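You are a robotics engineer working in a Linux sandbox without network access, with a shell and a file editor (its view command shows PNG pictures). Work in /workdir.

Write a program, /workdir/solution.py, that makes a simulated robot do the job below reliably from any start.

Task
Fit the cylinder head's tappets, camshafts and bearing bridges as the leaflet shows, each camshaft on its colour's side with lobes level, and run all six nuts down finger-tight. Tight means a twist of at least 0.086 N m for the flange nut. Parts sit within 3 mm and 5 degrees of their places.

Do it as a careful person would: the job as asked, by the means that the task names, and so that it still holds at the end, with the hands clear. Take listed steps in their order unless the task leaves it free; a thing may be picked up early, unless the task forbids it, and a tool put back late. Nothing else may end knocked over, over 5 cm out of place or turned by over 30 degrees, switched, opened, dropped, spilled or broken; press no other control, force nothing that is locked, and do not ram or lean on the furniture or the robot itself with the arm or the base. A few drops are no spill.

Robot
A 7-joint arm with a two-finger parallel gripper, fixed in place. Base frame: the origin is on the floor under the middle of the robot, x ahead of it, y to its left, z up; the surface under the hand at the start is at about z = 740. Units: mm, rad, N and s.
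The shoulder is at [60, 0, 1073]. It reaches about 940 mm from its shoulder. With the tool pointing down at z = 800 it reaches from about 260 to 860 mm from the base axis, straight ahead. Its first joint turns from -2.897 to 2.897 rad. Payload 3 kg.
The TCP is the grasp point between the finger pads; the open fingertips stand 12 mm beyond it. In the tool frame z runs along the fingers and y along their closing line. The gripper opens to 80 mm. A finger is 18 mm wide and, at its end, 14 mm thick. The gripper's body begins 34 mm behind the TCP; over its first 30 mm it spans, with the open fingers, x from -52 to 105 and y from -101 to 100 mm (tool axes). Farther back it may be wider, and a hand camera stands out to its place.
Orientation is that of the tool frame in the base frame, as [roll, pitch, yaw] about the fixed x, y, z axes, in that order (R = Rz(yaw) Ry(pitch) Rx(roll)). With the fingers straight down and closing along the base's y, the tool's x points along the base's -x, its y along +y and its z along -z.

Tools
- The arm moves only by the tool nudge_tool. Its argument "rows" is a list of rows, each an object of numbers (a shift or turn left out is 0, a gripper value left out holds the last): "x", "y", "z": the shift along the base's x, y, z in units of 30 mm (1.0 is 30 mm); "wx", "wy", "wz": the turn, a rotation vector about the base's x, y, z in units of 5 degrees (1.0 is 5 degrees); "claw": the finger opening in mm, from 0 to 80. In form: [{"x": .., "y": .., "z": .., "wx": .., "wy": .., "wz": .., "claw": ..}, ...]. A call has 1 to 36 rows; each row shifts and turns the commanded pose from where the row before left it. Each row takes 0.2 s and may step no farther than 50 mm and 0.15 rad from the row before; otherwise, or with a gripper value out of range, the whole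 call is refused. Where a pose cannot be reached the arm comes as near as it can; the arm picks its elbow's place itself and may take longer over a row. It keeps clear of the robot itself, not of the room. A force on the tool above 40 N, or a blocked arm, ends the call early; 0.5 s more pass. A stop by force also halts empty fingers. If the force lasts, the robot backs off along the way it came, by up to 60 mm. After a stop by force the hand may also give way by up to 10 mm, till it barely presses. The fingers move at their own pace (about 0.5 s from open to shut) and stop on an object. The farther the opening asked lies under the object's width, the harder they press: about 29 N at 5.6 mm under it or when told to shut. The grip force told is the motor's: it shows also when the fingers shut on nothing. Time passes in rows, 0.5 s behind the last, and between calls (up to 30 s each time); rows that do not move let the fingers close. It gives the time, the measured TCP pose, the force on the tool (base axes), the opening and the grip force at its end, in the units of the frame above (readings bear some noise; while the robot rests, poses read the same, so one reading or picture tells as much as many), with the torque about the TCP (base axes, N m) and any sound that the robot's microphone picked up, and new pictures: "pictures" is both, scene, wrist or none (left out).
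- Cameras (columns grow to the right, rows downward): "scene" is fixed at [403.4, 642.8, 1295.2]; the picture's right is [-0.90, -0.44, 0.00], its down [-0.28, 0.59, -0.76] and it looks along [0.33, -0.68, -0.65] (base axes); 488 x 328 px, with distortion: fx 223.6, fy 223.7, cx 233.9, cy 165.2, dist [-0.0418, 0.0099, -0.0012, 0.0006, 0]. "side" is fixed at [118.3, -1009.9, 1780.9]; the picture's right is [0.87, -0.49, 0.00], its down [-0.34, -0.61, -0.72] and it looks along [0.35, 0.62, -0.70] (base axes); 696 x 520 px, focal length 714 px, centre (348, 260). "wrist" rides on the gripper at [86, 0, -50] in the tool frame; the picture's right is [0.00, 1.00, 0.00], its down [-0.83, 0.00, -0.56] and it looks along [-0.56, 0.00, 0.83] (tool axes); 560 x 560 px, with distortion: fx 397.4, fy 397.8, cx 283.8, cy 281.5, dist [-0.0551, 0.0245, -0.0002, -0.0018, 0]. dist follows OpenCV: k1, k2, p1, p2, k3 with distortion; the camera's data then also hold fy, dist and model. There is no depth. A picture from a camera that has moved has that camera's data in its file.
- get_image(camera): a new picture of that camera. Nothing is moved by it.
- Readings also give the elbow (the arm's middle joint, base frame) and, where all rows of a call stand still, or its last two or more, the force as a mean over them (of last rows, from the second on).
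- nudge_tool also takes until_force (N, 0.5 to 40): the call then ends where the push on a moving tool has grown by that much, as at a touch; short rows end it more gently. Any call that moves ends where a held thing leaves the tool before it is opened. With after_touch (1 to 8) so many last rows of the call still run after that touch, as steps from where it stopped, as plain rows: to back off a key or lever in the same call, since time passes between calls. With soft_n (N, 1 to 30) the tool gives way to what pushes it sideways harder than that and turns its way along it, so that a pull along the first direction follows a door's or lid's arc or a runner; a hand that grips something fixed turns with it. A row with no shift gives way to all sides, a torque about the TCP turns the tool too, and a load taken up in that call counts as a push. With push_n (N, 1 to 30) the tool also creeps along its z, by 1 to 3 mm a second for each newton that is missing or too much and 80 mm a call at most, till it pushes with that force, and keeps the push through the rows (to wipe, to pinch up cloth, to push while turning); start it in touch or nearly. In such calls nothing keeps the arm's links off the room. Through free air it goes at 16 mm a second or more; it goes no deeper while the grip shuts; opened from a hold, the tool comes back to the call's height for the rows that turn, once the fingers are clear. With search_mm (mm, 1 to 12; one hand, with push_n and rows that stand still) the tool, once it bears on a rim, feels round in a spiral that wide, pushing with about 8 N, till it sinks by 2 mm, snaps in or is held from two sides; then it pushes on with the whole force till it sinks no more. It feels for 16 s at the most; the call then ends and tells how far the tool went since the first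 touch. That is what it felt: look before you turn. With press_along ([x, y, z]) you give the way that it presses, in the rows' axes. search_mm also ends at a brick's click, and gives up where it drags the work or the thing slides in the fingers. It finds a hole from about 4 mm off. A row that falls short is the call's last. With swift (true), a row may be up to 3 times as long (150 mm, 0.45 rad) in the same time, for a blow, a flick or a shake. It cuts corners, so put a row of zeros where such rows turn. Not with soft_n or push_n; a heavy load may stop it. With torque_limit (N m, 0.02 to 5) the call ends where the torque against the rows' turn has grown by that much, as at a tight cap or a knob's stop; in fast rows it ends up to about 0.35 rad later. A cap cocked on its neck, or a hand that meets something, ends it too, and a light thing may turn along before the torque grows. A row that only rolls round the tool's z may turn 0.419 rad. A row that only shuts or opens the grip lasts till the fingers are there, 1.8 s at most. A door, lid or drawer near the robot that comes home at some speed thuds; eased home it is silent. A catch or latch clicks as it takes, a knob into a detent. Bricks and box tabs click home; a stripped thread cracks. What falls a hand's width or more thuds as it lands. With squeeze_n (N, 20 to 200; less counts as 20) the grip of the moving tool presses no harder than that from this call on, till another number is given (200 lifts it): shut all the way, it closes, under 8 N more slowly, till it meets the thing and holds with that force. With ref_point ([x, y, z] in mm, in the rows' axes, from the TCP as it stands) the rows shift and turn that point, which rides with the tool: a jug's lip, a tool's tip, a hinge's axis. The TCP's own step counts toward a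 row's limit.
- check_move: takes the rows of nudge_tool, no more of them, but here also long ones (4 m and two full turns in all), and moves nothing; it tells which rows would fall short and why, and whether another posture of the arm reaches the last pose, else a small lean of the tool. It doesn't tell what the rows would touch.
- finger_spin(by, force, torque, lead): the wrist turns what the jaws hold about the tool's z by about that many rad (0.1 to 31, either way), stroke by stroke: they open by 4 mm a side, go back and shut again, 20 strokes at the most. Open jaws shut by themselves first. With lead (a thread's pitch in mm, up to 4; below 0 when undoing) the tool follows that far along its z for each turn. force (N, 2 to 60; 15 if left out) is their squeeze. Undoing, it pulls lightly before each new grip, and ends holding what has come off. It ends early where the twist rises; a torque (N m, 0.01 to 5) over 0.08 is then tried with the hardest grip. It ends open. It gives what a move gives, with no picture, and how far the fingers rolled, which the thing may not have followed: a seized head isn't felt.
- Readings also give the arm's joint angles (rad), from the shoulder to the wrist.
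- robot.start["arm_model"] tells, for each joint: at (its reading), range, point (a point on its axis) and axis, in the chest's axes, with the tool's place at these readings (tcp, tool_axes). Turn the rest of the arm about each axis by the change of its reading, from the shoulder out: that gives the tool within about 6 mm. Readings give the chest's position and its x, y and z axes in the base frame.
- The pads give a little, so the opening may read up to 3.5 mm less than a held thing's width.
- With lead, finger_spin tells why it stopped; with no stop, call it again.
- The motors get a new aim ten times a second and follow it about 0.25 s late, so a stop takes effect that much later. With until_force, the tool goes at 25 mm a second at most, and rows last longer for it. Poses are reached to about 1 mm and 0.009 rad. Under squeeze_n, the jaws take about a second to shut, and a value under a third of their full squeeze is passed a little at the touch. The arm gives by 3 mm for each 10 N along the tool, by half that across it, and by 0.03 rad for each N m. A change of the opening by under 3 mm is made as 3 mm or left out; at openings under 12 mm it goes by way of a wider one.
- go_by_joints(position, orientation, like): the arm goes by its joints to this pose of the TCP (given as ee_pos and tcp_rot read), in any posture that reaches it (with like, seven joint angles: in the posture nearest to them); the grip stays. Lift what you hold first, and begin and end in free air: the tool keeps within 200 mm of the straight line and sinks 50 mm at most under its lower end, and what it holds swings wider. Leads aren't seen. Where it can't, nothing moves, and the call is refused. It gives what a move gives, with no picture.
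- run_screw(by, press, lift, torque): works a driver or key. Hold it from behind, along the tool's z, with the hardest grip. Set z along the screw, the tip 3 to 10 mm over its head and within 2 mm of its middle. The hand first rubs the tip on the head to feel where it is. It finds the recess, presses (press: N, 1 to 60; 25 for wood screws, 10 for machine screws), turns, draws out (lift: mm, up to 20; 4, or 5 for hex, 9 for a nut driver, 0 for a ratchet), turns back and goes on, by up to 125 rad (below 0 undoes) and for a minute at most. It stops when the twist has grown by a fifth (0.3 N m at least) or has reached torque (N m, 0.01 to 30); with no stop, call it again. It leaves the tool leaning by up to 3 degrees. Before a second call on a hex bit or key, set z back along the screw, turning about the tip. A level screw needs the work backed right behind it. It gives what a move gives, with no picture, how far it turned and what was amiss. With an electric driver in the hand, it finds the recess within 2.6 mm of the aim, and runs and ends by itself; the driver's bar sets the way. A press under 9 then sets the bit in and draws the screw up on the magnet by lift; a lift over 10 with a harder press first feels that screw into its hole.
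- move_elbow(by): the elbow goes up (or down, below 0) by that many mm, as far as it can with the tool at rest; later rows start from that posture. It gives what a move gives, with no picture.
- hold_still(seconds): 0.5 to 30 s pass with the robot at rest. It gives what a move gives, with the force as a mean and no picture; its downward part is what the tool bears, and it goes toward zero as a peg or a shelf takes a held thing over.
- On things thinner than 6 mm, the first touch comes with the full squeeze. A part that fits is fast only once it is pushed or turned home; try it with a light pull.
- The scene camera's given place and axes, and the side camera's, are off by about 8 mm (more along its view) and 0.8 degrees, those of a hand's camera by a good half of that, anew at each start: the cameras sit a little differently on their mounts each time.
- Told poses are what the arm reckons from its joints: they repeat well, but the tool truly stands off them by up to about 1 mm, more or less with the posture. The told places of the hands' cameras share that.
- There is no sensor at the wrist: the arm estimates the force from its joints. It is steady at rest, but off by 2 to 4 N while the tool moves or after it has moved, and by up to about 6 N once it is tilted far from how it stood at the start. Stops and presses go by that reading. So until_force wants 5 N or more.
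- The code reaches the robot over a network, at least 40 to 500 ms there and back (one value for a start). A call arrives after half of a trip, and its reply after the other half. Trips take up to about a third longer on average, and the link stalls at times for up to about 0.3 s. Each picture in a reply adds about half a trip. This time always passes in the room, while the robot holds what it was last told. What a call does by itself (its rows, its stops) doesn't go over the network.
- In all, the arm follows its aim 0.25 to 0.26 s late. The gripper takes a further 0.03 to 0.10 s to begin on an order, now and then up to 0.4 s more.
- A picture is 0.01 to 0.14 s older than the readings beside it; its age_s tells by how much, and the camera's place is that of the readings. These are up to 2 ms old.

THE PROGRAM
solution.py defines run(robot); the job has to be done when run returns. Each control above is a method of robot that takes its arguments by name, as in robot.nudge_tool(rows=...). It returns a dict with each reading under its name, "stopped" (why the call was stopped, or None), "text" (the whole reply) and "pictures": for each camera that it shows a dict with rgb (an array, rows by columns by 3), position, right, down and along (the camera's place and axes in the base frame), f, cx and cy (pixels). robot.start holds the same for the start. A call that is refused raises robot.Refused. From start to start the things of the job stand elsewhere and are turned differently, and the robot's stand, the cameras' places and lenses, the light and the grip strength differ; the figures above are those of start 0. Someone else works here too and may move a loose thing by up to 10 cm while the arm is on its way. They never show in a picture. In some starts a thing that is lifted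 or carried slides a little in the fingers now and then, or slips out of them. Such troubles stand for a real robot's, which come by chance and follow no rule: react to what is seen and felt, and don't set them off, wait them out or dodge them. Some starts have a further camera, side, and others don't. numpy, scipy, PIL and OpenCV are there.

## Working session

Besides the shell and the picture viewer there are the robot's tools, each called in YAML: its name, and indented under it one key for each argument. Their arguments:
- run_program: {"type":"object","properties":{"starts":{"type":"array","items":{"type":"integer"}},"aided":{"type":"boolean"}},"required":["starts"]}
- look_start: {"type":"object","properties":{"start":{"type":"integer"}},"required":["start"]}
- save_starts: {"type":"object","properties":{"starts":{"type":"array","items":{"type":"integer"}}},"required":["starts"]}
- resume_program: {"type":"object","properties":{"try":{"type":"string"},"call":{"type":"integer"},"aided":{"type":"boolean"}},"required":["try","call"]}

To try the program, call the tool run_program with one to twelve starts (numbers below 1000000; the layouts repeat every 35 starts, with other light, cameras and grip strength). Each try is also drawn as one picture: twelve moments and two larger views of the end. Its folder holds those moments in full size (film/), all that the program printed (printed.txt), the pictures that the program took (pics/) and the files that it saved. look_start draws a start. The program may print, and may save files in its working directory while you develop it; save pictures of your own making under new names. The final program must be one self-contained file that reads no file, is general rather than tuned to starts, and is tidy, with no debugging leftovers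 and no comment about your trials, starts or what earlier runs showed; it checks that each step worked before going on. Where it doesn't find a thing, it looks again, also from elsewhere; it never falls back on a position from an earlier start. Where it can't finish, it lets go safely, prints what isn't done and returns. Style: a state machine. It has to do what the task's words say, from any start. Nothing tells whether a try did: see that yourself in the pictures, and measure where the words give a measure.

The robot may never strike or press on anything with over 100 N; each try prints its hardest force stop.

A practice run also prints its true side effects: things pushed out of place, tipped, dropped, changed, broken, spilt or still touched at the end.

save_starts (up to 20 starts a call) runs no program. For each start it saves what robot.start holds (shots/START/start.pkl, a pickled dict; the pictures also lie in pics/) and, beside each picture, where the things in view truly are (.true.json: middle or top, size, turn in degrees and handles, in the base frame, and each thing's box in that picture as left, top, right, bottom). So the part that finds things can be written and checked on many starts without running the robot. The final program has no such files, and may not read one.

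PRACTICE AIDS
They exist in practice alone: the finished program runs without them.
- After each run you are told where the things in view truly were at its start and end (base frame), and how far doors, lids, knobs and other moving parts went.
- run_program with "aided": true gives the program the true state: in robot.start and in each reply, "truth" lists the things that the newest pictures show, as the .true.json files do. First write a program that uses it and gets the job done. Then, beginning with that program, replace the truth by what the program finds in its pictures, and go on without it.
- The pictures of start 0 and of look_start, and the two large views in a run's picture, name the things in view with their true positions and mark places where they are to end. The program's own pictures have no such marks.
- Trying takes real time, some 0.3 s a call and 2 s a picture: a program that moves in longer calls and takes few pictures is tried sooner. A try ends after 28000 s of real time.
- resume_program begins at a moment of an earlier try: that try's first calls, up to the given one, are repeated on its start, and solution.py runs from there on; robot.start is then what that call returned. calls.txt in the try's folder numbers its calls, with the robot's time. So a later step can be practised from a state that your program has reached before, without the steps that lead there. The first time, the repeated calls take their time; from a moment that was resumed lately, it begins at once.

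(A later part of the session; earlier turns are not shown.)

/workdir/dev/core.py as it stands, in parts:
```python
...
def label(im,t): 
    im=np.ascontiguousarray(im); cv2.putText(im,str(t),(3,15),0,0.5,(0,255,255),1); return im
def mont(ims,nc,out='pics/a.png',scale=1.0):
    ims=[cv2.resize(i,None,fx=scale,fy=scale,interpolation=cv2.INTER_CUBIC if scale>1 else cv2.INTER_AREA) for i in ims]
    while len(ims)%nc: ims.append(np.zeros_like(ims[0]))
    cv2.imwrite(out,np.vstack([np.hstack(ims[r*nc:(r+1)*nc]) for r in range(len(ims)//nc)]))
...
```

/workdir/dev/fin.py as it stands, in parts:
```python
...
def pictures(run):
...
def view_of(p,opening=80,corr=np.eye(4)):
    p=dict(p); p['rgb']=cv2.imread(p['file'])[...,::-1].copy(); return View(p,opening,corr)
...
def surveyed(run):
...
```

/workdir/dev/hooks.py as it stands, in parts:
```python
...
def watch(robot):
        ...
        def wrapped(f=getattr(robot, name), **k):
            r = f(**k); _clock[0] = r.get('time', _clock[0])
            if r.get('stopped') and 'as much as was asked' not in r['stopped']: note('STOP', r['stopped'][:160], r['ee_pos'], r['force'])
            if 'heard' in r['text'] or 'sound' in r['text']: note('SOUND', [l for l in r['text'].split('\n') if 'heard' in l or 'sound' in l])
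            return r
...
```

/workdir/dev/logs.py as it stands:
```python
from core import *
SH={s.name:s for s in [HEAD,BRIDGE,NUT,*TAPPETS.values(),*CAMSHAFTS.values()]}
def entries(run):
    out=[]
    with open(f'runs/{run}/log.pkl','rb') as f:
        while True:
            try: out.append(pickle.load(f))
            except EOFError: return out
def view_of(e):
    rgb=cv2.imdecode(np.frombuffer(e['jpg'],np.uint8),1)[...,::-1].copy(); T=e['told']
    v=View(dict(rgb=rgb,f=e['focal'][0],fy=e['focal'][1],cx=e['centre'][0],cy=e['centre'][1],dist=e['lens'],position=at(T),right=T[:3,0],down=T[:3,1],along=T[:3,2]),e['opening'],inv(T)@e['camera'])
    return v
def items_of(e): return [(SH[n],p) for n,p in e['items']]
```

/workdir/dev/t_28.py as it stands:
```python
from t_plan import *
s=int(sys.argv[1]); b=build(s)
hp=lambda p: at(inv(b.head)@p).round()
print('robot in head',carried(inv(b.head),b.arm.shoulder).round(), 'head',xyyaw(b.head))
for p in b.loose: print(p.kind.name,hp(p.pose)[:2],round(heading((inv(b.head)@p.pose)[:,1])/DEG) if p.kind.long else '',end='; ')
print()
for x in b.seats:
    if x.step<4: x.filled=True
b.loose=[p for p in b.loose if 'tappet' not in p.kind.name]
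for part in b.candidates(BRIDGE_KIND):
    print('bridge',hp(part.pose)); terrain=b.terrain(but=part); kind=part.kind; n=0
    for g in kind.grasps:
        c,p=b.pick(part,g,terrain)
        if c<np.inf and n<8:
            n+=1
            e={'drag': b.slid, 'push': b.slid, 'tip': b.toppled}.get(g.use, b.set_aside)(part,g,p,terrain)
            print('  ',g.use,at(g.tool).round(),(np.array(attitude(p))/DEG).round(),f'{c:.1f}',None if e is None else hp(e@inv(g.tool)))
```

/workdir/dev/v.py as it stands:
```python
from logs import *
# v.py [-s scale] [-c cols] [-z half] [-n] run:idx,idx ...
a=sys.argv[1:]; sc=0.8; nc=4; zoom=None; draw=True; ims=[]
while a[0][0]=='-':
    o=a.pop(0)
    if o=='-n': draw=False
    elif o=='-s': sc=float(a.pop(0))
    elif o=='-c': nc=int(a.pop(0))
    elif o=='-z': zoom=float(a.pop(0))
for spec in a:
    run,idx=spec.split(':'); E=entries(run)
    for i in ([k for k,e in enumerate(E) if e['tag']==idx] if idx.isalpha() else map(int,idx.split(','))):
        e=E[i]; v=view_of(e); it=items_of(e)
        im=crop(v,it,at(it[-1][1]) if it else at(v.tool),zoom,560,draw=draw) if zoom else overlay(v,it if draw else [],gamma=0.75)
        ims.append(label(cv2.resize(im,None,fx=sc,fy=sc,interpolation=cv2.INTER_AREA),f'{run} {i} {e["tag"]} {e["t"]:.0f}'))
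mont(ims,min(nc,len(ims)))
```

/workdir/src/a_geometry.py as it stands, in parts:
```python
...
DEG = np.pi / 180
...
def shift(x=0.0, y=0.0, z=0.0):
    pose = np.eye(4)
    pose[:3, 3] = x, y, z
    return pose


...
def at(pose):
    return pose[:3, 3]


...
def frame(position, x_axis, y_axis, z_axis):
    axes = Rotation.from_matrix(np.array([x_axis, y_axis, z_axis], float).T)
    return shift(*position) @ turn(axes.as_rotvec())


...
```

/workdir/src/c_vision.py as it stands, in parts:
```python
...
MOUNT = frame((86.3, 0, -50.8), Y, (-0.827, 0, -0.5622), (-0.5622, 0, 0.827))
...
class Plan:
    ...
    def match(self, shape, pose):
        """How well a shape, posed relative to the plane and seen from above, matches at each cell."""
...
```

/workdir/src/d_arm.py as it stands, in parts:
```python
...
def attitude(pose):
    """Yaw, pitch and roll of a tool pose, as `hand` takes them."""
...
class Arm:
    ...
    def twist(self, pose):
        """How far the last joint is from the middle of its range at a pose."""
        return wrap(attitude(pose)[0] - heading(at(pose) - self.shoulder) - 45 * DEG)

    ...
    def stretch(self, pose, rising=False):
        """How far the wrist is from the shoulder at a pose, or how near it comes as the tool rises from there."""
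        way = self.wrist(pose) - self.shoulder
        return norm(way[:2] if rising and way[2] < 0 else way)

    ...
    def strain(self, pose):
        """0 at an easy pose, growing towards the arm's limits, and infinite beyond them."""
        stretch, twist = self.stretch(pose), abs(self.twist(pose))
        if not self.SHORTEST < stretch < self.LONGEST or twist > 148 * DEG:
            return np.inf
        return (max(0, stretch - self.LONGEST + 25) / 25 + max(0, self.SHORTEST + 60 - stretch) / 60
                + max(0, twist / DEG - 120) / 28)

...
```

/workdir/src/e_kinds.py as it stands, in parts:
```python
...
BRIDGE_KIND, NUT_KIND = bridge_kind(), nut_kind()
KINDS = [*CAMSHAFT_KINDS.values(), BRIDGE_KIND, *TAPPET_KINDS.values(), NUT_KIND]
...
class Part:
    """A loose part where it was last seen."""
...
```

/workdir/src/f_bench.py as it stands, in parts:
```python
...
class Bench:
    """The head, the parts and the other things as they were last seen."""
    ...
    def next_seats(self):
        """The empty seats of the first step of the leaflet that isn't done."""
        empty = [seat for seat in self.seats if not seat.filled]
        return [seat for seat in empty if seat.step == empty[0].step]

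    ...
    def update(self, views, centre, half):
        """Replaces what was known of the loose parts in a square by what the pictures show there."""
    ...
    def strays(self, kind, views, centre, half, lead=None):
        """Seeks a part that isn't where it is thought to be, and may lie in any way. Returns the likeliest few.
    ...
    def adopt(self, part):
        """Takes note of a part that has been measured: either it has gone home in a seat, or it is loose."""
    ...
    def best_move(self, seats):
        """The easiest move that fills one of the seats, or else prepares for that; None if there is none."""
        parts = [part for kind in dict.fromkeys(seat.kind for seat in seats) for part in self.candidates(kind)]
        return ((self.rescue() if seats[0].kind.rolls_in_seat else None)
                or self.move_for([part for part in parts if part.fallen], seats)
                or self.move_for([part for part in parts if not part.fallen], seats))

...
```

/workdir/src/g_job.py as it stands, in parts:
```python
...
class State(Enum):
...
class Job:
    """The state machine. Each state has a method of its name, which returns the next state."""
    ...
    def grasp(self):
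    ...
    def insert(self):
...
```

```bash
cd /workdir && python3 - <<'EOF'
import glob,re,numpy as np
ok=[];bad=[]
for f in sorted(glob.glob('runs/*/notes.txt')):
    if int(f[5:8])<10: continue
    L=[l.rstrip() for l in open(f) if not re.match(r'\d+\s+#|\d+ ==',l)]
    for i,l in enumerate(L):
        if ' insert gap' in l:
            nxt=[x for x in L[i+1:i+5] if ' spin ' in x]
            prev=[x for x in L[max(0,i-4):i] if 'held nut' in x]
            if nxt and prev:
                g=float(l.split()[3]); hq=[x for x in L[i-3:i] if ' head q' in x]
                r=float(nxt[0].split()[3])
                (ok if r>20 else bad).append((f[5:-10],l.split()[0],g,hq[-1].split()[2] if hq else '',nxt[0][:110]))
print(len(ok),len(bad),np.percentile([o[2] for o in ok],[0,5,25,50,75,95,100]))
for b in bad: print(*b)
EOF
python3 dev/v.py -s 0.5 -c 4 036_start462:122,124,125,126,128,129,130,117
```

```text
58 113 [6.59   6.9055 7.4325 7.665  7.8875 8.6165 9.88  ]
014_start355 728 7.96 q0.76 789 spin gap 4.23 [ 0.5  0.2 -4.2][ 1.1  fingers rolled: 17.244 strokes: 7
014_start355 911 7.92 q0.37 982 spin gap 3.59 [ 0.6  0.8 -3.6][  0.9 fingers rolled: 21.293 strokes: 8
014_start355 1078 8.34 q0.38 1140 spin gap 4.09 [ 0.1  0.4 -4.1][   0. fingers rolled: 18.85 strokes: 7
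014_start355 1241 8.08 q0.25 1313 spin gap 3.83 [ 0.4  0.7 -3.8][ -0.3 fingers rolled: 21.118 strokes: 8
014_start355 1411 8.01 q0.51 1472 spin gap 3.76 [ 0.2  0.6 -3.8][ -0.5 fingers rolled: 18.151 strokes: 7
014_start355 1605 7.9 q0.18 1668 spin gap 4.73 [-0.1  0.5 -4.7][   0. fingers rolled: 18.85 strokes: 7
014_start358 539 7.87 q0.76 608 spin gap 3.77 [-0.2  0.6 -3.8][-0.6  fingers rolled: 20.071 strokes: 7
014_start358 707 7.58 q0.38 778 spin gap 3.15 [-0.5 -0.4 -3.2][ 0.   fingers rolled: 20.246 strokes: 7
014_start358 876 7.49 q0.54 946 spin gap 2.19 [-0.3 -0.4 -2.2][  0.3 fingers rolled: 20.944 strokes: 8
014_start358 1041 7.29 q0.34 1105 spin gap 3.92 [-0.1 -0.7 -3.9][   0. fingers rolled: 19.024 strokes: 7
014_start358 1200 7.54 q0.18 1263 spin gap 4.62 [ 0.2 -0.8 -4.6][ -0.9 fingers rolled: 18.326 strokes: 7
014_start358 1393 7.49 q0.50 1455 spin gap 3.05 [-0.  -0.7 -3. ][  1.2 fingers rolled: 18.326 strokes: 7
014_start363 456 7.85 q0.71 527 spin gap 4.10 [-1.7 -0.2 -4.1][-0.5  fingers rolled: 20.246 strokes: 7
014_start363 620 7.66 q0.56 681 spin gap 4.95 [-2.  0. -5.][  0.5  - fingers rolled: 17.802 strokes: 7
014_start363 794 7.8 q0.40 858 spin gap 5.47 [-1.2 -1.2 -5.5][   0. fingers rolled: 19.722 strokes: 7
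014_start363 952 7.55 q0.49 1013 spin gap 4.06 [-1.5 -0.2 -4.1][-0.2  fingers rolled: 17.279 strokes: 7
014_start363 1122 7.45 q0.15 1186 spin gap 5.01 [-0.2 -0.6 -5. ][   0. fingers rolled: 19.897 strokes: 7
014_start363 1300 7.35 q0.35 1363 spin gap 5.85 [-1.3 -1.2 -5.9][   0. fingers rolled: 19.548 strokes: 7
014_start369 533 7.84 q0.75 602 spin gap 4.91 [-0.7 -0.5 -4.9][ 0.3  fingers rolled: 19.373 strokes: 7
014_start369 721 7.46 q0.35 783 spin gap 3.33 [ 0.2  0.3 -3.3][ -0.3 fingers rolled: 18.5 strokes: 7
014_start369 917 7.41 q0.50 988 spin gap 2.91 [-0.2 -0.6 -2.9][ 0.9  fingers rolled: 20.071 strokes: 7
014_start369 1113 7.55 q0.39 1174 spin gap 4.14 [ 1.1 -0.  -4.1][ -0.8 fingers rolled: 18.326 strokes: 7
014_start373 491 8.01 q0.79 562 spin gap 5.06 [ 0.5 -0.7 -5.1][  0.9 fingers rolled: 20.769 strokes: 8
014_start373 656 7.66 q0.44 719 spin gap 6.18 [ 1.6  0.2 -6.2][   0. fingers rolled: 19.024 strokes: 7
014_start373 1602 7.45 q0.50 1673 spin gap 4.23 [ 0.6  0.5 -4.2][  0.6 fingers rolled: 21.468 strokes: 8
014_start373 1769 7.58 q0.31 1830 spin gap 5.70 [ 0.2  0.5 -5.7][  1.  fingers rolled: 18.326 strokes: 7
014_start377 560 7.01 q0.69 631 spin gap 1.42 [ 1.  -0.5 -1.4][  1.3 fingers rolled: 21.468 strokes: 8
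014_start377 730 6.26 q0.27 793 spin gap 4.25 [ 0.6 -0.8 -4.3][   1. fingers rolled: 18.85 strokes: 7
014_start377 1163 6.54 q0.33 1234 spin gap 1.54 [ 0.6  0.2 -1.5][ -1.  fingers rolled: 21.118 strokes: 8
014_start377 1326 7.08 q0.45 1398 spin gap 3.05 [ 0.7 -0.3 -3. ][ -0.4 fingers rolled: 21.642 strokes: 8
014_start377 1492 6.24 q0.16 1553 spin gap 3.95 [ 0.9 -1.1 -4. ][  -0. fingers rolled: 18.85 strokes: 7
014_start377 1816 6.99 q0.41 1877 spin gap 2.00 [ 1.5  0.5 -2. ][   0. fingers rolled: 19.199 strokes: 7
014_start381 544 6.48 q0.66 614 spin gap 2.15 [-0.4 -0.4 -2.1][ 0.4  fingers rolled: 20.246 strokes: 7
014_start381 712 6.39 q0.32 775 spin gap 2.26 [ 0.1 -0.4 -2.3][  0.8 fingers rolled: 18.326 strokes: 7
014_start381 914 8.85 q0.14 982 spin gap 2.78 [ 0.2  0.6 -2.8][   0. stops so far: 1, the hardest at 51 N fingers rolled: 20.071 strokes: 
014_start381 1104 6.83 q0.38 1167 spin gap 2.97 [ 0.1 -0.4 -3. ][ -0.9 stops so far: 1, the hardest at 51 N fingers rolled: 18.675 strokes:
014_start381 1303 6.43 q0.06 1365 spin gap 3.18 [-0.1  0.1 -3.2][ -0.1 stops so far: 1, the hardest at 51 N fingers rolled: 18.5 strokes: 7
014_start381 1492 6.7 q0.12 1563 spin gap 2.78 [-0.1  0.2 -2.8][ -0.7 stops so far: 1, the hardest at 51 N fingers rolled: 20.595 strokes:
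017_start390 1249 7.66 q0.50 1312 spin rolled 18.2 left 3.9 gap 2.69 [ 0.3  0.3 -2.7][  None
017_start390 1460 7.47 q0.18 1521 spin rolled 18.3 left 3.9 gap 3.03 [ 0.4  0.7 -3. ][  None
017_start391 497 8.23 q0.80 558 spin rolled 18.0 left 3.9 gap 4.86 [-0.2 -0.4 -4.9][  None
017_start391 692 7.78 q0.35 752 spin rolled 18.7 left 3.8 gap 3.86 [-1.2 -0.5 -3.9][  None
017_start391 1073 7.59 q0.26 1134 spin rolled 18.7 left 3.8 gap 2.86 [-0.6 -0.1 -2.9][  None
017_start391 1244 7.32 q0.47 1306 spin rolled 19.0 left 3.7 gap 5.27 [-0.  -0.8 -5.3][  None
017_start391 1401 7.42 q0.16 1463 spin rolled 18.7 left 3.8 gap 1.76 [-0.7 -0.2 -1.8][  None
017_start393 611 7.52 q0.74 673 spin rolled 18.0 left 3.9 gap 3.42 [ 1.  -0.3 -3.4][  None
017_start393 1334 7.46 q0.14 1397 spin rolled 19.2 left 3.7 gap 4.85 [ 0.7  0.6 -4.8][  None
017_start393 1528 7.56 q0.16 1592 spin rolled 18.9 left 3.7 gap 4.15 [ 0.7  0.  -4.1][  None
017_start397 678 8.05 q0.25 740 spin rolled 18.9 left 3.7 gap 4.88 [ 0.3  0.3 -4.9][  None
017_start399 586 7.54 q0.79 648 spin rolled 18.9 left 3.7 gap 4.84 [ 0.7 -1.  -4.8][  None
017_start399 1445 8.22 q0.06 1508 spin rolled 19.9 left 3.5 gap 2.57 [-0.2  0.7 -2.6][  None
017_start402 574 7.35 q0.60 636 spin rolled 18.3 left 3.9 gap 4.15 [ 0.8 -0.8 -4.2][  None
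017_start402 753 7.07 q0.37 816 spin rolled 18.9 left 3.7 gap 4.83 [ 0.6 -0.6 -4.8][  None
017_start402 930 7.1 q0.34 992 spin rolled 18.2 left 3.9 gap 3.76 [ 0.7 -0.2 -3.8][  None
017_start402 1105 6.64 q0.41 1170 spin rolled 19.9 left 3.5 gap 4.11 [ 1.6 -0.  -4.1][  None
017_start402 1270 8.94 q0.39 1339 spin rolled 18.7 left 3.8 gap 2.89 [ 0.6 -0.2 -2.9][  None
017_start402 1468 6.66 q0.17 1529 spin rolled 18.0 left 3.9 gap 3.39 [-0.6 -0.2 -3.4][  None
017_start404 513 7.74 q0.49 575 spin rolled 18.9 left 3.7 gap 3.81 [-0.9 -0.  -3.8][  None
017_start404 704 7.73 q0.44 765 spin rolled 18.5 left 3.8 gap 4.53 [-0.7  0.  -4.5][  None
017_start404 1308 7.67 q0.09 1370 spin rolled 18.7 left 3.8 gap 4.01 [-0.6  0.1 -4. ][  None
017_start404 1494 7.76 q0.09 1558 spin rolled 18.0 left 3.9 gap 2.91 [-0.6  0.2 -2.9][  None
017_start406 1091 7.86 q0.10 1154 spin rolled 19.2 left 3.7 gap 3.02 [ 0.7  0.6 -3. ][  None
017_start406 1478 7.68 q0.18 1541 spin rolled 18.9 left 3.7 gap 2.92 [ 0.6 -0.6 -2.9][  None
017_start408 509 6.84 q0.48 572 spin rolled 19.7 left 3.6 gap 5.11 [ 0.2 -1.  -5.1][  None
017_start408 1070 7.42 q0.39 1131 spin rolled 19.4 left 3.6 gap 3.35 [ 0.8 -0.3 -3.3][  None
017_start408 1227 7.37 q0.47 1288 spin rolled 18.9 left 3.7 gap 2.99 [-0.  -1.1 -3. ][  None
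017_start409 886 7.14 q0.50 949 spin rolled 18.2 left 3.9 gap 3.10 [ 0.9  0.5 -3.1][  None
017_start409 1067 7.11 q0.49 1129 spin rolled 18.0 left 3.9 gap 3.23 [ 0.8  0.5 -3.2][  None
023_start421 573 6.77 q0.64 634 spin rolled 18.0 left 3.9 gap 3.02 [-0.5  0.6 -3. ][  None
023_start421 745 6.43 q0.38 808 spin rolled 18.2 left 3.9 gap 3.78 [-0.2  0.5 -3.8][  None
023_start421 919 8.91 q0.37 985 spin rolled 18.9 left 3.7 gap 2.85 [-1.   0.5 -2.9][  None
023_start421 1094 6.44 q0.19 1155 spin rolled 18.0 left 3.9 gap 4.30 [ 0.6  0.8 -4.3][  None
023_start421 1266 7.11 q0.51 1329 spin rolled 18.2 left 3.9 gap 3.56 [-0.3  0.7 -3.6][  None
023_start421 1436 6.26 q0.07 1499 spin rolled 19.4 left 3.6 gap 3.70 [-0.7  1.  -3.7][  None
023_start422 671 7.48 q0.75 735 spin rolled 18.0 left 3.9 gap 2.60 [-0.3  0.8 -2.6][  None
023_start422 859 7.33 q0.47 921 spin rolled 18.2 left 3.9 gap 4.23 [-0.4  0.4 -4.2][  None
023_start422 1043 8.24 q0.37 1105 spin rolled 18.9 left 3.7 gap 2.61 [-0.7  0.2 -2.6][  None
023_start422 1219 7.51 q0.28 1281 spin rolled 18.0 left 3.9 gap 3.34 [-0.6  0.8 -3.3][  None
023_start422 1402 7.74 q0.10 1467 spin rolled 19.2 left 3.7 gap 2.94 [-0.6  0.1 -2.9][  None
023_start423 536 7.9 q0.41 599 spin rolled 19.9 left 3.5 gap 2.04 [ 0.  -0.9 -2. ][  None
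023_start423 882 7.51 q0.58 944 spin rolled 17.6 left 4.0 gap 2.12 [-0.5  0.6 -2.1][  None
023_start423 1223 7.94 q0.47 1284 spin rolled 18.0 left 3.9 gap 3.00 [-0.8  0.5 -3. ][  None
023_start423 1393 7.68 q0.07 1454 spin rolled 19.2 left 3.7 gap 3.74 [ 0.9 -0.4 -3.7][  None
023_start427 1080 7.62 q0.37 1141 spin rolled 19.0 left 3.7 gap 3.58 [ 0.5  0.4 -3.6][  None
023_start427 1240 7.48 q0.45 1301 spin rolled 18.2 left 3.9 gap 4.48 [ 0.6  0.  -4.5][  None
023_start429 1650 7.51 q0.05 1713 spin rolled 19.2 left 3.7 gap 5.27 [-0.1  0.3 -5.3][  None
023_start431 506 7.7 q0.46 571 spin rolled 19.9 left 3.5 gap 1.06 [-0.7  0.5 -1.1][  None
023_start431 669 7.96 q0.41 730 spin rolled 19.0 left 3.7 gap 4.09 [-0.1  0.9 -4.1][  None
023_start431 993 7.55 q0.10 1055 spin rolled 19.4 left 3.6 gap 4.43 [ 0.2  1.1 -4.4][  None
023_start431 1150 7.68 q0.12 1212 spin rolled 19.4 left 3.6 gap 3.53 [-0.1  0.8 -3.5][  None
023_start433 494 7.73 q0.43 556 spin rolled 19.2 left 3.7 gap 4.11 [-0.5  0.1 -4.1][  None
023_start433 660 7.62 q0.36 729 spin rolled 19.7 left 3.6 gap 3.72 [-0.2 -0.5 -3.7][  None
023_start433 827 7.82 q0.39 888 spin rolled 19.0 left 3.7 gap 3.03 [-0.2  0.1 -3. ][  None
023_start433 992 7.91 q0.38 1055 spin rolled 19.5 left 3.6 gap 3.81 [-0.5  0.1 -3.8][  None
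023_start433 1154 7.78 q0.35 1222 spin rolled 19.5 left 3.6 gap 4.03 [ 1.7 -0.4 -4. ][  None
023_start433 1346 7.39 q0.09 1407 spin rolled 19.9 left 3.5 gap 4.09 [ 0.3  1.1 -4.1][  None
023_start435 1178 7.3 q0.37 1239 spin rolled 18.9 left 3.7 gap 5.18 [ 0.9  0.2 -5.2][  None
023_start435 1522 7.02 q0.07 1584 spin rolled 19.2 left 3.7 gap 4.41 [ 0.4  0.1 -4.4][  None
023_start436 459 8.01 q0.60 521 spin rolled 18.9 left 3.7 gap 4.33 [-0.1 -0.8 -4.3][  None
023_start436 1117 8.0 q0.08 1178 spin rolled 19.2 left 3.7 gap 4.88 [ 0.3 -0.8 -4.9][  None
023_start436 1290 8.27 q0.09 1354 spin rolled 19.9 left 3.5 gap 3.68 [-0.  -1.2 -3.7][  None
036_start450 581 7.3 q0.71 642 spin rolled 18.3 left 3.9 gap 4.80 [-0.9  1.2 -4.8][  None
036_start450 758 7.43 q0.44 821 spin rolled 18.9 left 3.7 gap 4.40 [ 1.   0.9 -4.4][  None
036_start450 1037 7.58 q0.37 1099 spin rolled 19.2 left 3.7 gap 2.77 [-0.5  0.5 -2.8][  None
036_start450 1371 7.57 q0.32 1441 spin rolled 19.5 left 3.6 gap 3.39 [ 1.6 -0.4 -3.4][- None
036_start450 1573 7.3 q0.17 1635 spin rolled 19.0 left 3.7 gap 3.27 [-0.   1.2 -3.3][  None
036_start452 550 8.05 q0.38 611 spin rolled 19.2 left 3.7 gap 4.93 [-1.4 -0.1 -4.9][  None
036_start452 1222 8.06 q0.52 1284 spin rolled 19.0 left 3.7 gap 1.86 [-1.4 -0.3 -1.9][  None
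036_start452 1388 8.0 q0.10 1450 spin rolled 19.4 left 3.6 gap 5.07 [-0.6  0.5 -5.1][  None
036_start462 721 8.92 q0.45 726 spin rolled 0.0 left 7.5 gap 7.61 [-0.3  0.3 -7.6][- the jaws are shut, and hold nothing
036_start462 843 6.71 q0.40 905 spin rolled 18.2 left 3.9 gap 3.41 [-0.9  0.4 -3.4][  None
036_start462 1024 6.7 q0.39 1086 spin rolled 18.9 left 3.7 gap 3.65 [-0.6 -0.5 -3.7][  None
036_start462 1429 6.27 q0.11 1492 spin rolled 19.4 left 3.6 gap 4.69 [-1.2 -0.2 -4.7][  None
```

View /workdir/pics/a.png

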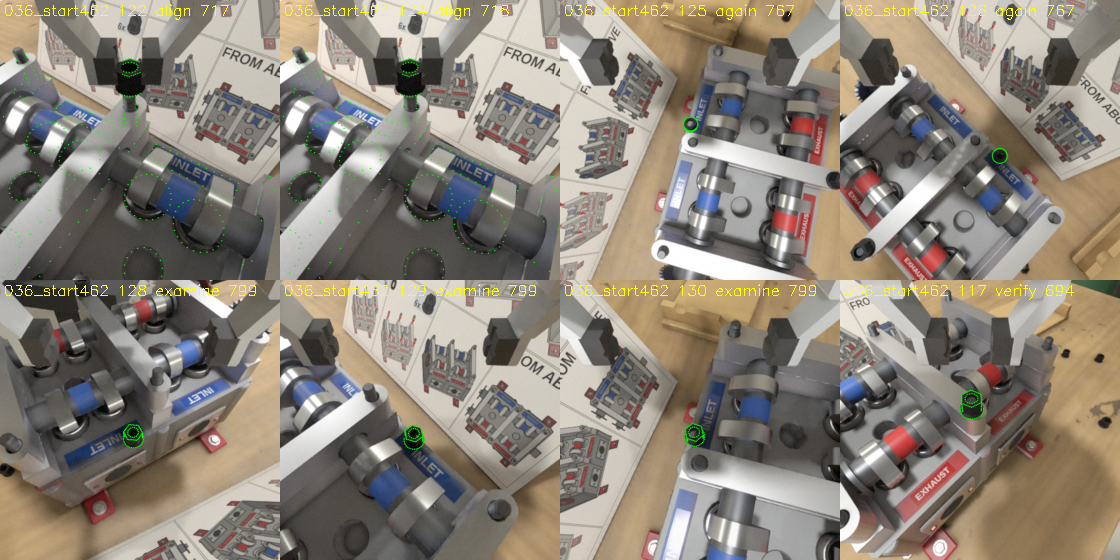

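```bash
cd /workdir && python3 - <<'EOF'
import glob,re,numpy as np
rows=[]
for f in sorted(glob.glob('runs/*/notes.txt')):
    if int(f[5:8])<10: continue
    L=[l.rstrip() for l in open(f) if not re.match(r'\d+\s+#|\d+ ==',l)]; R=[]
    for i,l in enumerate(L):
        if ' insert gap' in l and [x for x in L[i+1:i+5] if ' spin ' in x] and [x for x in L[max(0,i-4):i] if 'held nut' in x]:
            R.append((f[5:-10],l.split()[0],float(l.split()[3]),eval(l[l.rindex('['):]),[x[:70] for x in L[i-3:i] if 'STOP' in x]))
    if len(R)>2:
        m=np.median([r[2] for r in R]); rows+=[(r[2]-m,*r) for r in R]
fz=np.array([r[4][2] for r in rows]); print(len(rows),'fz',np.percentile(fz,[0,5,25,50,75,95,100]))
for r in sorted(rows,key=lambda r:-r[0])[:9]: print(round(r[0],1),*r[1:])
print('stops',sum(bool(r[5]) for r in rows))
EOF
./n 036_start462 838 846 200 | tail -4
```

```text
169 fz [-4.7  -1.46  0.2   0.9   1.8   3.06  4.2 ]
2.3 023_start421 919 8.91 [0.0, -0.4, 0.4] []
2.3 014_start381 914 8.85 [-0.5, 1.0, -0.5] []
2.2 036_start462 721 8.92 [-0.8, 1.5, -0.2] []
1.9 017_start402 1270 8.94 [-0.1, 0.4, 0.3] []
1.8 036_start462 1203 8.5 [-0.3, 1.7, 0.3] []
1.2 017_start408 1419 8.6 [-0.3, 0.0, 0.7] []
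0.7 017_start397 847 8.71 [0.5, -2.2, -1.0] []
0.6 023_start422 1043 8.24 [-3.6, -2.5, 0.5] []
0.6 017_start409 1406 7.91 [-0.3, 0.4, -0.2] []
stops 0
840 head q0.40 [0.1 -0.2 -0.4][0. 0. 0.]
840 align [0.5 0. 0.4][-0.1 -0.3 -0.2] 0.49
840 # 137 align
843 insert gap 6.71 [-2. 0.7 -6.7][-0.2 -0.1 0.1] [-1.6, 3.7, 2.7]
```

```bash
cd /workdir && cat runs/035_start462/printed.txt; python3 dev/t_28.py 7 | head -2 | cut -c1-60,330-; python3 - <<'EOF'
import sys; sys.path.insert(0,'dev')
from fin import *
P=pictures('035_start462'); H=pickle.load(open('dev/lay.pkl','rb'))[0][7]
for i,p in enumerate(P):
    T=frame(p['position'],p['right'],p['down'],p['along'])@inv(MOUNT)
    if p['t']>480: print(f"{i}:{p['t']:.0f}",*at(inv(H)@T).round().astype(int),end=' | ')
EOF
```

```text
Not done: the nut at [-100.   69.] mm from the middle of the head.
Not done: the nut at [100. -69.] mm from the middle of the head.
Not done: the nut at [100.  69.] mm from the middle of the head.
robot in head [ -58. -533.  233.] head [477.3  335.88 840.  
blue camshaft [332.  80.] 84; blue tappet [-434.   28.] ; blbridge [-189. -130.] 68; nut [246.  -8.] ; nut [172.  -2.] ; nut [ 314. -177.] ; 
77:484 -99 -1 84 | 78:486 -100 -1 82 | 79:494 -100 -1 95 | 80:499 -48 39 105 | 81:502 -48 -42 105 | 82:508 314 -178 -40 | 83:511 314 -178 -40 | 84:519 314 -179 -58 | 85:525 2 -72 83 | 86:527 1 -71 80 | 87:529 1 -72 79 | 88:530 1 -71 80 | 89:689 0 -70 103 | 90:694 310 -32 -43 | 91:696 309 -32 -43 | 92:704 309 -32 -58 | 93:710 1 67 80 | 94:859 0 68 103 | 95:864 248 -9 -43 | 96:867 247 -9 -43 | 97:874 247 -9 -58 | 98:881 -98 -70 80 | 99:882 -99 -69 80 | 100:884 -98 -70 79 | 101:1033 -100 -70 103 | 102:1040 344 -89 -43 | 103:1042 344 -89 -43 | 104:1050 344 -89 -58 | 105:1058 266 -21 146 | 106:1063 236 10 147 | 107:1069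 225 -32 147 | 108:1094 284 -16 -7 | 109:1100 291 1 -6 | 110:1104 305 -13 -6 | 111:1116 -48 40 102 | 112:1119 -48 -40 102 | 113:1126 293 -9 -42 | 114:1135 294 -11 -58 | 115:1141 291 -33 -61 | 116:1152 293 -39 5 | 117:1157 279 -25 5 | 118:1162 272 -42 5 | 119:1185 308 -40 146 | 120:1199 277 -10 146 | 121:1204 262 -45 146 | 122:1230 273 -38 -5 | 123:1235 281 -22 -4 | 124:1240 294 -35 -4 | 125:1261 307 -40 147 | 126:1266 276 -9 146 | 127:1271 262 -45 147 | 128:1297 274 -38 -4 | 129:1302 281 -21 -4 | 130:1307 295 -35 -4 | 131:1314 278 -33 -41 | 132:1333 306 -40 147 | 133:1338 276 -9 147 | 134:1343 262 -45 147 | 135:1368 273 -38 -4 | 136:1374 279 -22 -4 | 137:1378 293 -35 -3 | 138:1399 307 -40 147 | 139:1405 277 -10 146 | 140:1410 263 -45 147 | 141:1436 273 -39 -3 | 142:1441 280 -22 -3 | 143:1445 294 -36 -3 | 144:1452 283 -33 -45 | 145:1460 283 -33 -60 | 146:1462 282 0 -64 | 147:1473 293 -3 -3 | 148:1478 279 11 -2 | 149:1483 272 -6 -3 | 150:1494 278 -5 -42 | 151:1507 306 -7 146 | 152:1512 276 23 145 | 153:1518 262 -13 146 | 154:1543 273 -6 -5 | 155:1549 280 11 -4 | 156:1553 294 -3 -4 | 157:1578 306 -8 147 | 158:1583 276 23 147 | 159:1588 262 -13 147 | 160:1613 272 -7 -3 | 161:1618 280 10 -3 | 162:1623 294 -3 -3 | 163:1638 305 -8 146 | 164:1643 275 22 146 | 165:1648 261 -13 146 | 166:1671 272 -7 -4 | 167:1677 279 10 -4 | 168:1681 293 -3 -4 | 169:1690 278 -4 -43 | 170:1702 306 -7 146 | 171:1714 277 22 146 | 172:1719 262 -13 146 | 173:1743 273 -7 -5 | 174:1748 280 10 -5 | 175:1753 294 -4 -5 | 176:1760 283 -2 -46 | 177:1768 282 -1 -61 | 178:1770 317 -2 -66 | 179:1781 326 -4 -3 | 180:1786 313 10 -4 | 181:1792 306 -7 -3 | 
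```

```bash
cd /workdir && python3 - <<'EOF'
import sys; sys.path.insert(0,'dev')
from fin import *
P=pictures('035_start462')
def im(i):
    a=cv2.rotate(cv2.imread(P[i]['file']),cv2.ROTATE_180); a=a[60:400,110:450]
    return label(cv2.resize((255*(a/255.)**0.7).astype(np.uint8),(280,280),interpolation=cv2.INTER_AREA),f"{i} t{P[i]['t']:.0f}")
mont([im(i) for i in (109,113,114,115,116,117,123,131,144,145,146,148,150,176,177,179)],4)
EOF
awk '$2>1160 && $2<1200' runs/035_start462/calls.txt | cut -c1-110 | head -30 | tr '\n' ';'
```

```text
432 1161.5 s nudge_tool;433 1161.8 s get_image;434 1165.8 s check_move;435 1172.8 s nudge_tool;436 1173.8 s nudge_tool;437 1176.0 s nudge_tool;438 1176.4 s check_move;439 1179.9 s nudge_tool;440 1180.5 s check_move;441 1184.9 s nudge_tool;442 1185.2 s get_image;443 1185.7 s check_move;444 1189.9 s nudge_tool;445 1194.8 s go_by_joints;446 1195.1 s check_move;447 1198.3 s nudge_tool;448 1198.6 s get_image;449 1199.2 s check_move;
```

View /workdir/pics/a.png

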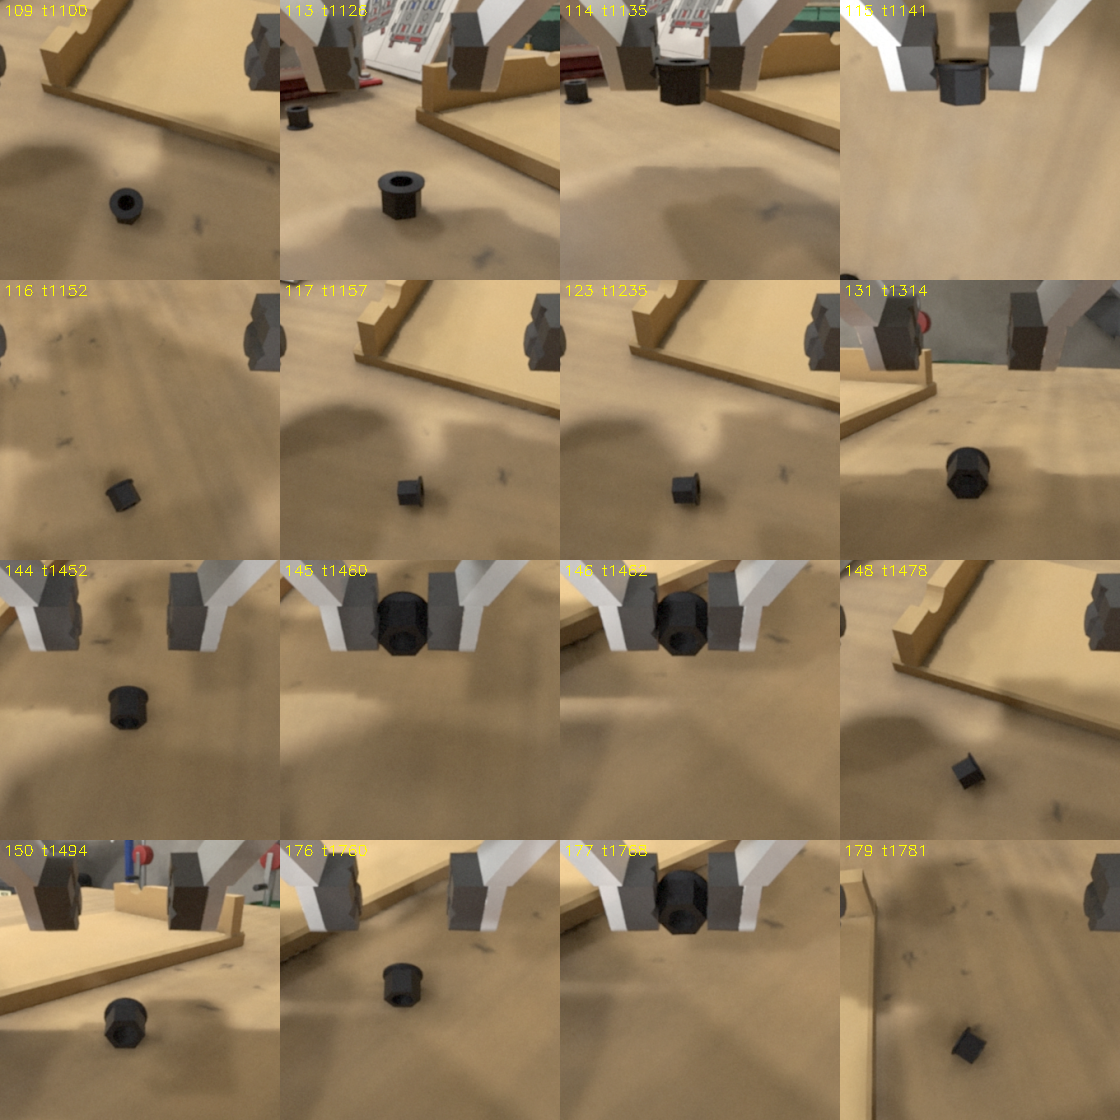

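```bash
cd /workdir && cat dev/mk_resume.py; cat build.py; ls runs/035_start462 | head; head -c 600 runs/035_start462/calls.txt
```

```text
"""mk_resume.py RUN t tag LAST [extra python]: builds solution.py so that it goes on from the logged state; prints the call."""
from replay import *
import base64, subprocess
run,t,tag,last=sys.argv[1:5]; t=float(t)
E=entries(run); e=next(e for e in E if e['tag']==tag and e['t']>=t-0.6)
r=pickle.load(open(f"shots/{int(run.split('start')[1])%35}/start.pkl",'rb'))
st={k:e[k] for k in('head','filled','racks','loose','kind','items','spot')}
st['others']=others_of(run); st['correction']=inv(e['told'])@e['camera']
class Q: start=r
st['shoulder']=Arm(Q).shoulder
blob=base64.b64encode(pickle.dumps(st)).decode()
open('dev/x_res.py','w').write(f'''
import base64
def run(robot):
    watch(robot)
    st = pickle.loads(base64.b64decode("{blob}")); K = {{k.name: k for k in KINDS}}
    robot.start.update({{'chest position': st['shoulder'], 'arm_model': {{'point': [[0, 0, 0]]}}, 'chest axes': np.eye(3)}})
    job = Job(robot); job.correction = st['correction']
    b = job.bench = Bench(job.arm, st['head']); b.others = st['others']; b.racks = {{K[n]: p for n, p in st['racks'].items()}}
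    b.loose = [Part(K[n], p, sc, fallen=f) for n, p, sc, f in st['loose']]
    for seat, f in zip(b.seats, st['filled']): seat.filled = f
    if {tag=='examine'} and st['items']: b.adopt(Part(K[st['kind']], st['items'][0][1], 3, 0.7, fallen=True))
    job.find_head = lambda: State.CHOOSE
    {sys.argv[5] if len(sys.argv)>5 else 'pass'}
    job.run()
''')
subprocess.run(['python3','build.py',last,'dev/x_res.py'])
calls=[l.split() for l in open(f'runs/{run}/calls.txt')]
print([c for c in calls if float(c[1])<=e['t']+0.5][-2:])
import sys, glob, re
dev = len(sys.argv) > 1
text = ''.join(open(f).read().rstrip('\n') + '\n\n\n' for f in sorted(glob.glob('/workdir/src/[a-y]_*.py'))).rstrip('\n') + '\n'
if dev:
    text += open('/workdir/dev/hooks.py').read() + f'LAST_STEP = {sys.argv[1]}\n' + ''.join(open(f).read() for f in sys.argv[2:])
else:
    text = ''.join(l for l in text.splitlines(True) if not l.rstrip().endswith('#dev'))
compile(text, 'solution.py', 'exec')
open('/workdir/solution.py', 'w').write(text)
print(len(text.splitlines()), 'lines')
calls.txt
film
film.png
pics
printed.txt
solution.py
1 13.8 s check_move
2 16.9 s nudge_tool
3 17.2 s get_image
4 19.5 s check_move
5 21.3 s nudge_tool
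6 21.6 s get_image
7 22.1 s check_move
8 24.5 s nudge_tool
9 24.8 s get_image
10 25.4 s check_move
11 28.6 s nudge_tool
12 28.9 s get_image
13 29.4 s check_move
14 31.8 s nudge_tool
15 32.1 s get_image
16 32.6 s check_move
17 35.0 s nudge_tool
18 35.3 s get_image
19 39.1 s check_move
20 42.8 s nudge_tool
21 43.1 s get_image
22 43.7 s check_move
23 45.9 s nudge_tool
24 46.2 s get_image
25 46.8 s check_move
26 50.6 s nudge_tool
27 50.9 s get_image
28 51.5 s check_move
29 53.9 s nudge_tool
30 54.1 s
```

```bash
cd /workdir && cat > dev/mk_res2.py <<'EOF'
"""mk_res2.py: a resume state out of a final-build run"""
from fin import *
import base64, subprocess
def write(b,corr,kind,pose,extra='pass',last='6'):
    st=dict(head=b.head,filled=[s.filled for s in b.seats],racks={k.name:p for k,p in b.racks.items()},loose=[(p.kind.name,p.pose,p.score,p.fallen) for p in b.loose],
            kind=kind.name,pose=pose,others=b.others,correction=corr,shoulder=b.arm.shoulder)
    blob=base64.b64encode(pickle.dumps(st)).decode()
    open('dev/x_res.py','w').write(f'''
import base64
def run(robot):
    watch(robot)
    st = pickle.loads(base64.b64decode("{blob}")); K = {{k.name: k for k in KINDS}}
    robot.start.update({{'chest position': st['shoulder'], 'arm_model': {{'point': [[0, 0, 0]]}}, 'chest axes': np.eye(3)}})
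    job = Job(robot); job.correction = st['correction']
    b = job.bench = Bench(job.arm, st['head']); b.others = st['others']; b.racks = {{K[n]: p for n, p in st['racks'].items()}}
    b.loose = [Part(K[n], p, sc, fallen=f) for n, p, sc, f in st['loose']]
    for seat, f in zip(b.seats, st['filled']): seat.filled = f
    job.leads = [Part(K[st['kind']], st['pose'], 3, fallen=True)]
    job.find_head = lambda: State.EXAMINE
    {extra}
    job.run()
''')
    subprocess.run(['python3','build.py',last,'dev/x_res.py'])
EOF
cat > dev/t_462.py <<'EOF'
from mk_res2 import *
b,corr,P,views=surveyed('035_start462'); hq=lambda p: at(inv(b.head)@p).round()
for s in b.seats[:-3]: s.filled=True
b.loose=[p for p in b.loose if p.kind is NUT_KIND and min(norm(hq(p.pose)[:2]-q) for q in [(172,-2),(199,-160)])<10]
V=[view_of(p,80,corr) for p in P[116:119]]
lead=b.head@shift(280,-35,-93)
f=b.strays(NUT_KIND,V,at(lead),35,lead); print([(round(p.score,2),hq(p.pose),round(np.arccos(p.pose[2,2])/DEG)) for p in f[:2]])
pickle.dump((b.head,corr,f[0].pose),open('/tmp/462.pkl','wb'))
write(b,corr,NUT_KIND,f[0].pose,'job.step = 6')
b.arm.aim=V[-1].tool; b.adopt(f[0]); part=f[0]
m=b.best_move(b.next_seats()); 
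for n,p in (('pick',m.pick),('over',shift(z=40)@m.pick),('place',m.place)): print(n,at(p).round(),(np.array(attitude(p))/DEG).round(),round(b.arm.stretch(p)),round(b.arm.twist(p)/DEG),b.arm.strain(p))
print(m.cost,m.grasp.tilt,b.arm.shoulder)
EOF
python3 dev/t_462.py
```

```text
2203 lines
[(np.float64(2.89), array([282., -32., -93.]), 99)]
pick [649. 116. 758.] [-32. -28.  -0.] 477 -89 0.0
over [649. 116. 798.] [-32. -28.  -0.] 465 -89 0.0
place [658. 108. 758.] [-30.  49.  -0.] 678 -85 0.0
8.264796521961319 0 [  60.1   -0.1 1073.1]
```

```bash
cd /workdir && sed -i "s/note('STOP', r\['stopped'\]\[:160\], r\['ee_pos'\], r\['force'\])/note('STOP', r['stopped'][:160], r['ee_pos'], r['force'], r['joint angles'])/" dev/hooks.py && sed -i "s/'job.step = 6')/'job.step = 6; b.adopt(job.leads.pop()); job.find_head = lambda: State.CHOOSE; job.setbacks = 12')/" dev/t_462.py && python3 dev/t_462.py | head -1
```

```text
2203 linesException ignored on flushing sys.stdout:
BrokenPipeError: [Errno 32] Broken pipe
```

resume_program:
  try: "035_start462"
  call: 433

```text
start 462: the program ran to its end; ended at 1309 s after 51 calls; force stops 0; side effects: none; picture: runs/038_start462/film.png
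truly, at the start (base frame, mm): blue inlet camshaft middle [761.0, 167.0, 781.0], turned -51.0 degrees; wide bucket tappet middle [190.0, 663.0, 753.0], turned -51.0 degrees; wide bucket tappet middle [305.0, 543.0, 753.0], turned -39.0 degrees; wide bucket tappet middle [347.0, 699.0, 753.0], turned -68.0 degrees; wide bucket tappet middle [412.0, 530.0, 753.0], turned -13.0 degrees; red exhaust camshaft middle [818.0, 214.0, 781.0], turned -51.0 degrees; narrow bucket tappet middle [289.0, 616.0, 753.0], turned -25.0 degrees; narrow bucket tappet middle [375.0, 453.0, 753.0], turned -65.0 degrees; narrow bucket tappet middle [240.0, 699.0, 753.0], turned -48.0 degrees; narrow bucket tappet middle [253.0, 580.0, 753.0], turned -49.0 degrees; bearing bridge middle [109.0, 522.0, 751.0], turned -45.0 degrees; bearing bridge middle [185.0, 485.0, 751.0], turned -49.0 degrees; bearing bridge middle [252.0, 378.0, 751.0], turned -67.0 degrees; flange nut middle [646.0, 156.0, 746.0], turned -49.0 degrees; flange nut middle [598.0, 213.0, 746.0], turned -38.0 degrees; flange nut middle [574.0, -11.0, 746.0], turned -49.0 degrees
truly, at the end (base frame, mm): blue inlet camshaft middle [498.0, 372.0, 864.0], turned -45.0 degrees; wide bucket tappet middle [457.0, 413.0, 835.0], turned -156.0 degrees; wide bucket tappet middle [483.0, 386.0, 835.0], turned -53.0 degrees; wide bucket tappet middle [528.0, 342.0, 835.0], turned -70.0 degrees; wide bucket tappet middle [555.0, 315.0, 835.0], turned -43.0 degrees; red exhaust camshaft middle [441.0, 315.0, 864.0], turned -45.0 degrees; narrow bucket tappet middle [471.0, 285.0, 835.0], turned -70.0 degrees; narrow bucket tappet middle [400.0, 357.0, 835.0], turned 116.0 degrees; narrow bucket tappet middle [427.0, 329.0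, 835.0], turned -92.0 degrees; narrow bucket tappet middle [498.0, 259.0, 835.0], turned -124.0 degrees; bearing bridge middle [477.0, 336.0, 875.0], turned 135.0 degrees; bearing bridge middle [549.0, 265.0, 875.0], turned -45.0 degrees; bearing bridge middle [406.0, 407.0, 875.0], turned -45.0 degrees; flange nut middle [358.0, 358.0, 892.0], turned -17.0 degrees; flange nut middle [598.0, 213.0, 746.0], turned -38.0 degrees; flange nut middle [429.0, 287.0, 892.0], turned -84.0 degrees
Not done: the nut at [-100.   69.] mm from the middle of the head.
Not done: the nut at [100. -69.] mm from the middle of the head.
Not done: the nut at [100.  69.] mm from the middle of the head.
```

```bash
cd /workdir; ls runs | tail -3; ./n 038_start462 1100 1400 260 | grep -v '^[0-9]* *#' | head -40
```

```text
036_start462
036_start483
038_start462
1170 STOP stopped in row 31: the arm was blocked (forearm on something outside); the commanded pose is now the measured one [652.1, 115.6, 803.9] [1.0, 2.9, 0.6] [1.138, 0.859, -0.775, 2.133, 0.955, 0.155, 0.216]
1182 squared [0.195, -0.351, -0.002, 2.135, 0.0, 1.356, -0.785]
1197 have nut 3 [173. -3.]1.36 [199. -160.]1.34
1197 leads s2.87 [282. -32. -93.] t95 | s2.25 [203. -154. -84.] t170 | s2.09 [228. 64. -96.] t105 | s1.89 [243. 137. -82.] t103 | s1.83 [179. -4. -83.] t172 | s1.73 [248. 182. -81.] t103
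1234 examined s2.84 [281.8 -32.2 -93.4] t100
1234 move nut [281.8 -32.2 -92.6] aside c10.1 [-31.9 -28. -0. ] -> aside 0 [280. -35. -90.9] [15. 49. -0.]
1241 STOP stopped in row 6: the arm was blocked; the commanded pose is now the measured one [650.1, 118.3, 798.9] [0.4, 1.1, -0.7] [0.892, 0.7, -0.637, 2.208, -0.079, 0.059, 1.07]
1251 squared [0.202, -0.349, -0.003, 2.133, -0.003, 1.36, -0.78]
1266 have nut 3 [173. -3.]1.36 [199. -160.]1.34
1266 leads s2.86 [282. -32. -94.] t95 | s2.15 [203. -154. -84.] t170 | s2.08 [228. 63. -95.] t104 | s2.07 [179. -4. -83.] t172 | s1.90 [248. 182. -81.] t103 | s1.80 [241. 108. -81.] t105
1302 examined s2.94 [281.7 -32.3 -93.6] t99
```

```bash
cd /workdir && python3 - <<'EOF'
import pickle,numpy as np
np.set_printoptions(precision=3,suppress=True,linewidth=200)
s=pickle.load(open('shots/462/start.pkl','rb')); m=s['arm_model']
for k,v in m.items(): print(k,np.array(v).tolist())
print(s['elbow'],s['joint angles'],s['chest position'])
EOF
grep -h "STOP" runs/0[23]*/notes.txt | grep -v "twist at the wrist\|left the tool" | sed 's/^[0-9]* STOP //; s/row [0-9]*/row/; s/\[.*//; s/[0-9.]* N/N/' | cut -c1-110 | sort | uniq -c | sort -rn | head; grep -l "on something" runs/*/notes.txt
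```

```text
at [0.99362, -0.12252, 0.00855, 2.08637, 0.0007, 1.17705, 1.00217]
range [[-2.86234, 2.86234], [-1.72788, 1.72788], [-2.86234, 2.86234], [0.10472, 3.03687], [-2.86234, 2.86234], [-0.57596, 3.12414], [-3.64774, 2.07694]]
point [[60.0, 0.0, 0.0], [60.0, 0.0, 0.0], [38.9, -32.4, 313.6], [83.0, 36.6, 323.7], [291.1, 362.1, 252.8], [291.1, 362.1, 252.8], [338.6, 436.3, 145.9]]
axis [[0.0, 0.0, 1.0], [-0.838, 0.5457, 0.0], [-0.0667, -0.1024, 0.9925], [-0.8426, 0.5386, -0.001], [0.4979, 0.7781, -0.383], [-0.8424, 0.5388, -0.0004], [0.0007, 0.0003, -1.0]]
slides [False, False, False, False, False, False, False]
tcp [338.7, 436.3, 45.9]
tool_axes [[-1.0, 0.0003, -0.0007], [0.0003, 1.0, 0.0003], [0.0007, 0.0003, -1.0]]
[83.1, 37.0, 1397.0] [0.993, -0.122, 0.009, 2.086, 0.0, 1.176, 1.002] [0.1, -0.1, 1073.1]
     43 stopped in row: it sank and bears again, or is held from two sides; the commanded pose is now the measured one
      9 the jaws are shut, and hold nothing 
      7 stopped in row: the force on the tool passed its limit at N (the readings are from after the stop); the comman
      2 stopped in row: the arm was blocked (hand on something outside); the commanded pose is now the measured one 
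      2 stopped in row: the arm was blocked (forearm on something outside); the commanded pose is now the measured one
      2 stopped in row: the arm was blocked (arm near the robot's body); the commanded pose is now the measured one 
      1 stopped in row: the arm was blocked; the commanded pose is now the measured one 
runs/032_start20/notes.txt
runs/038_start462/notes.txt
```

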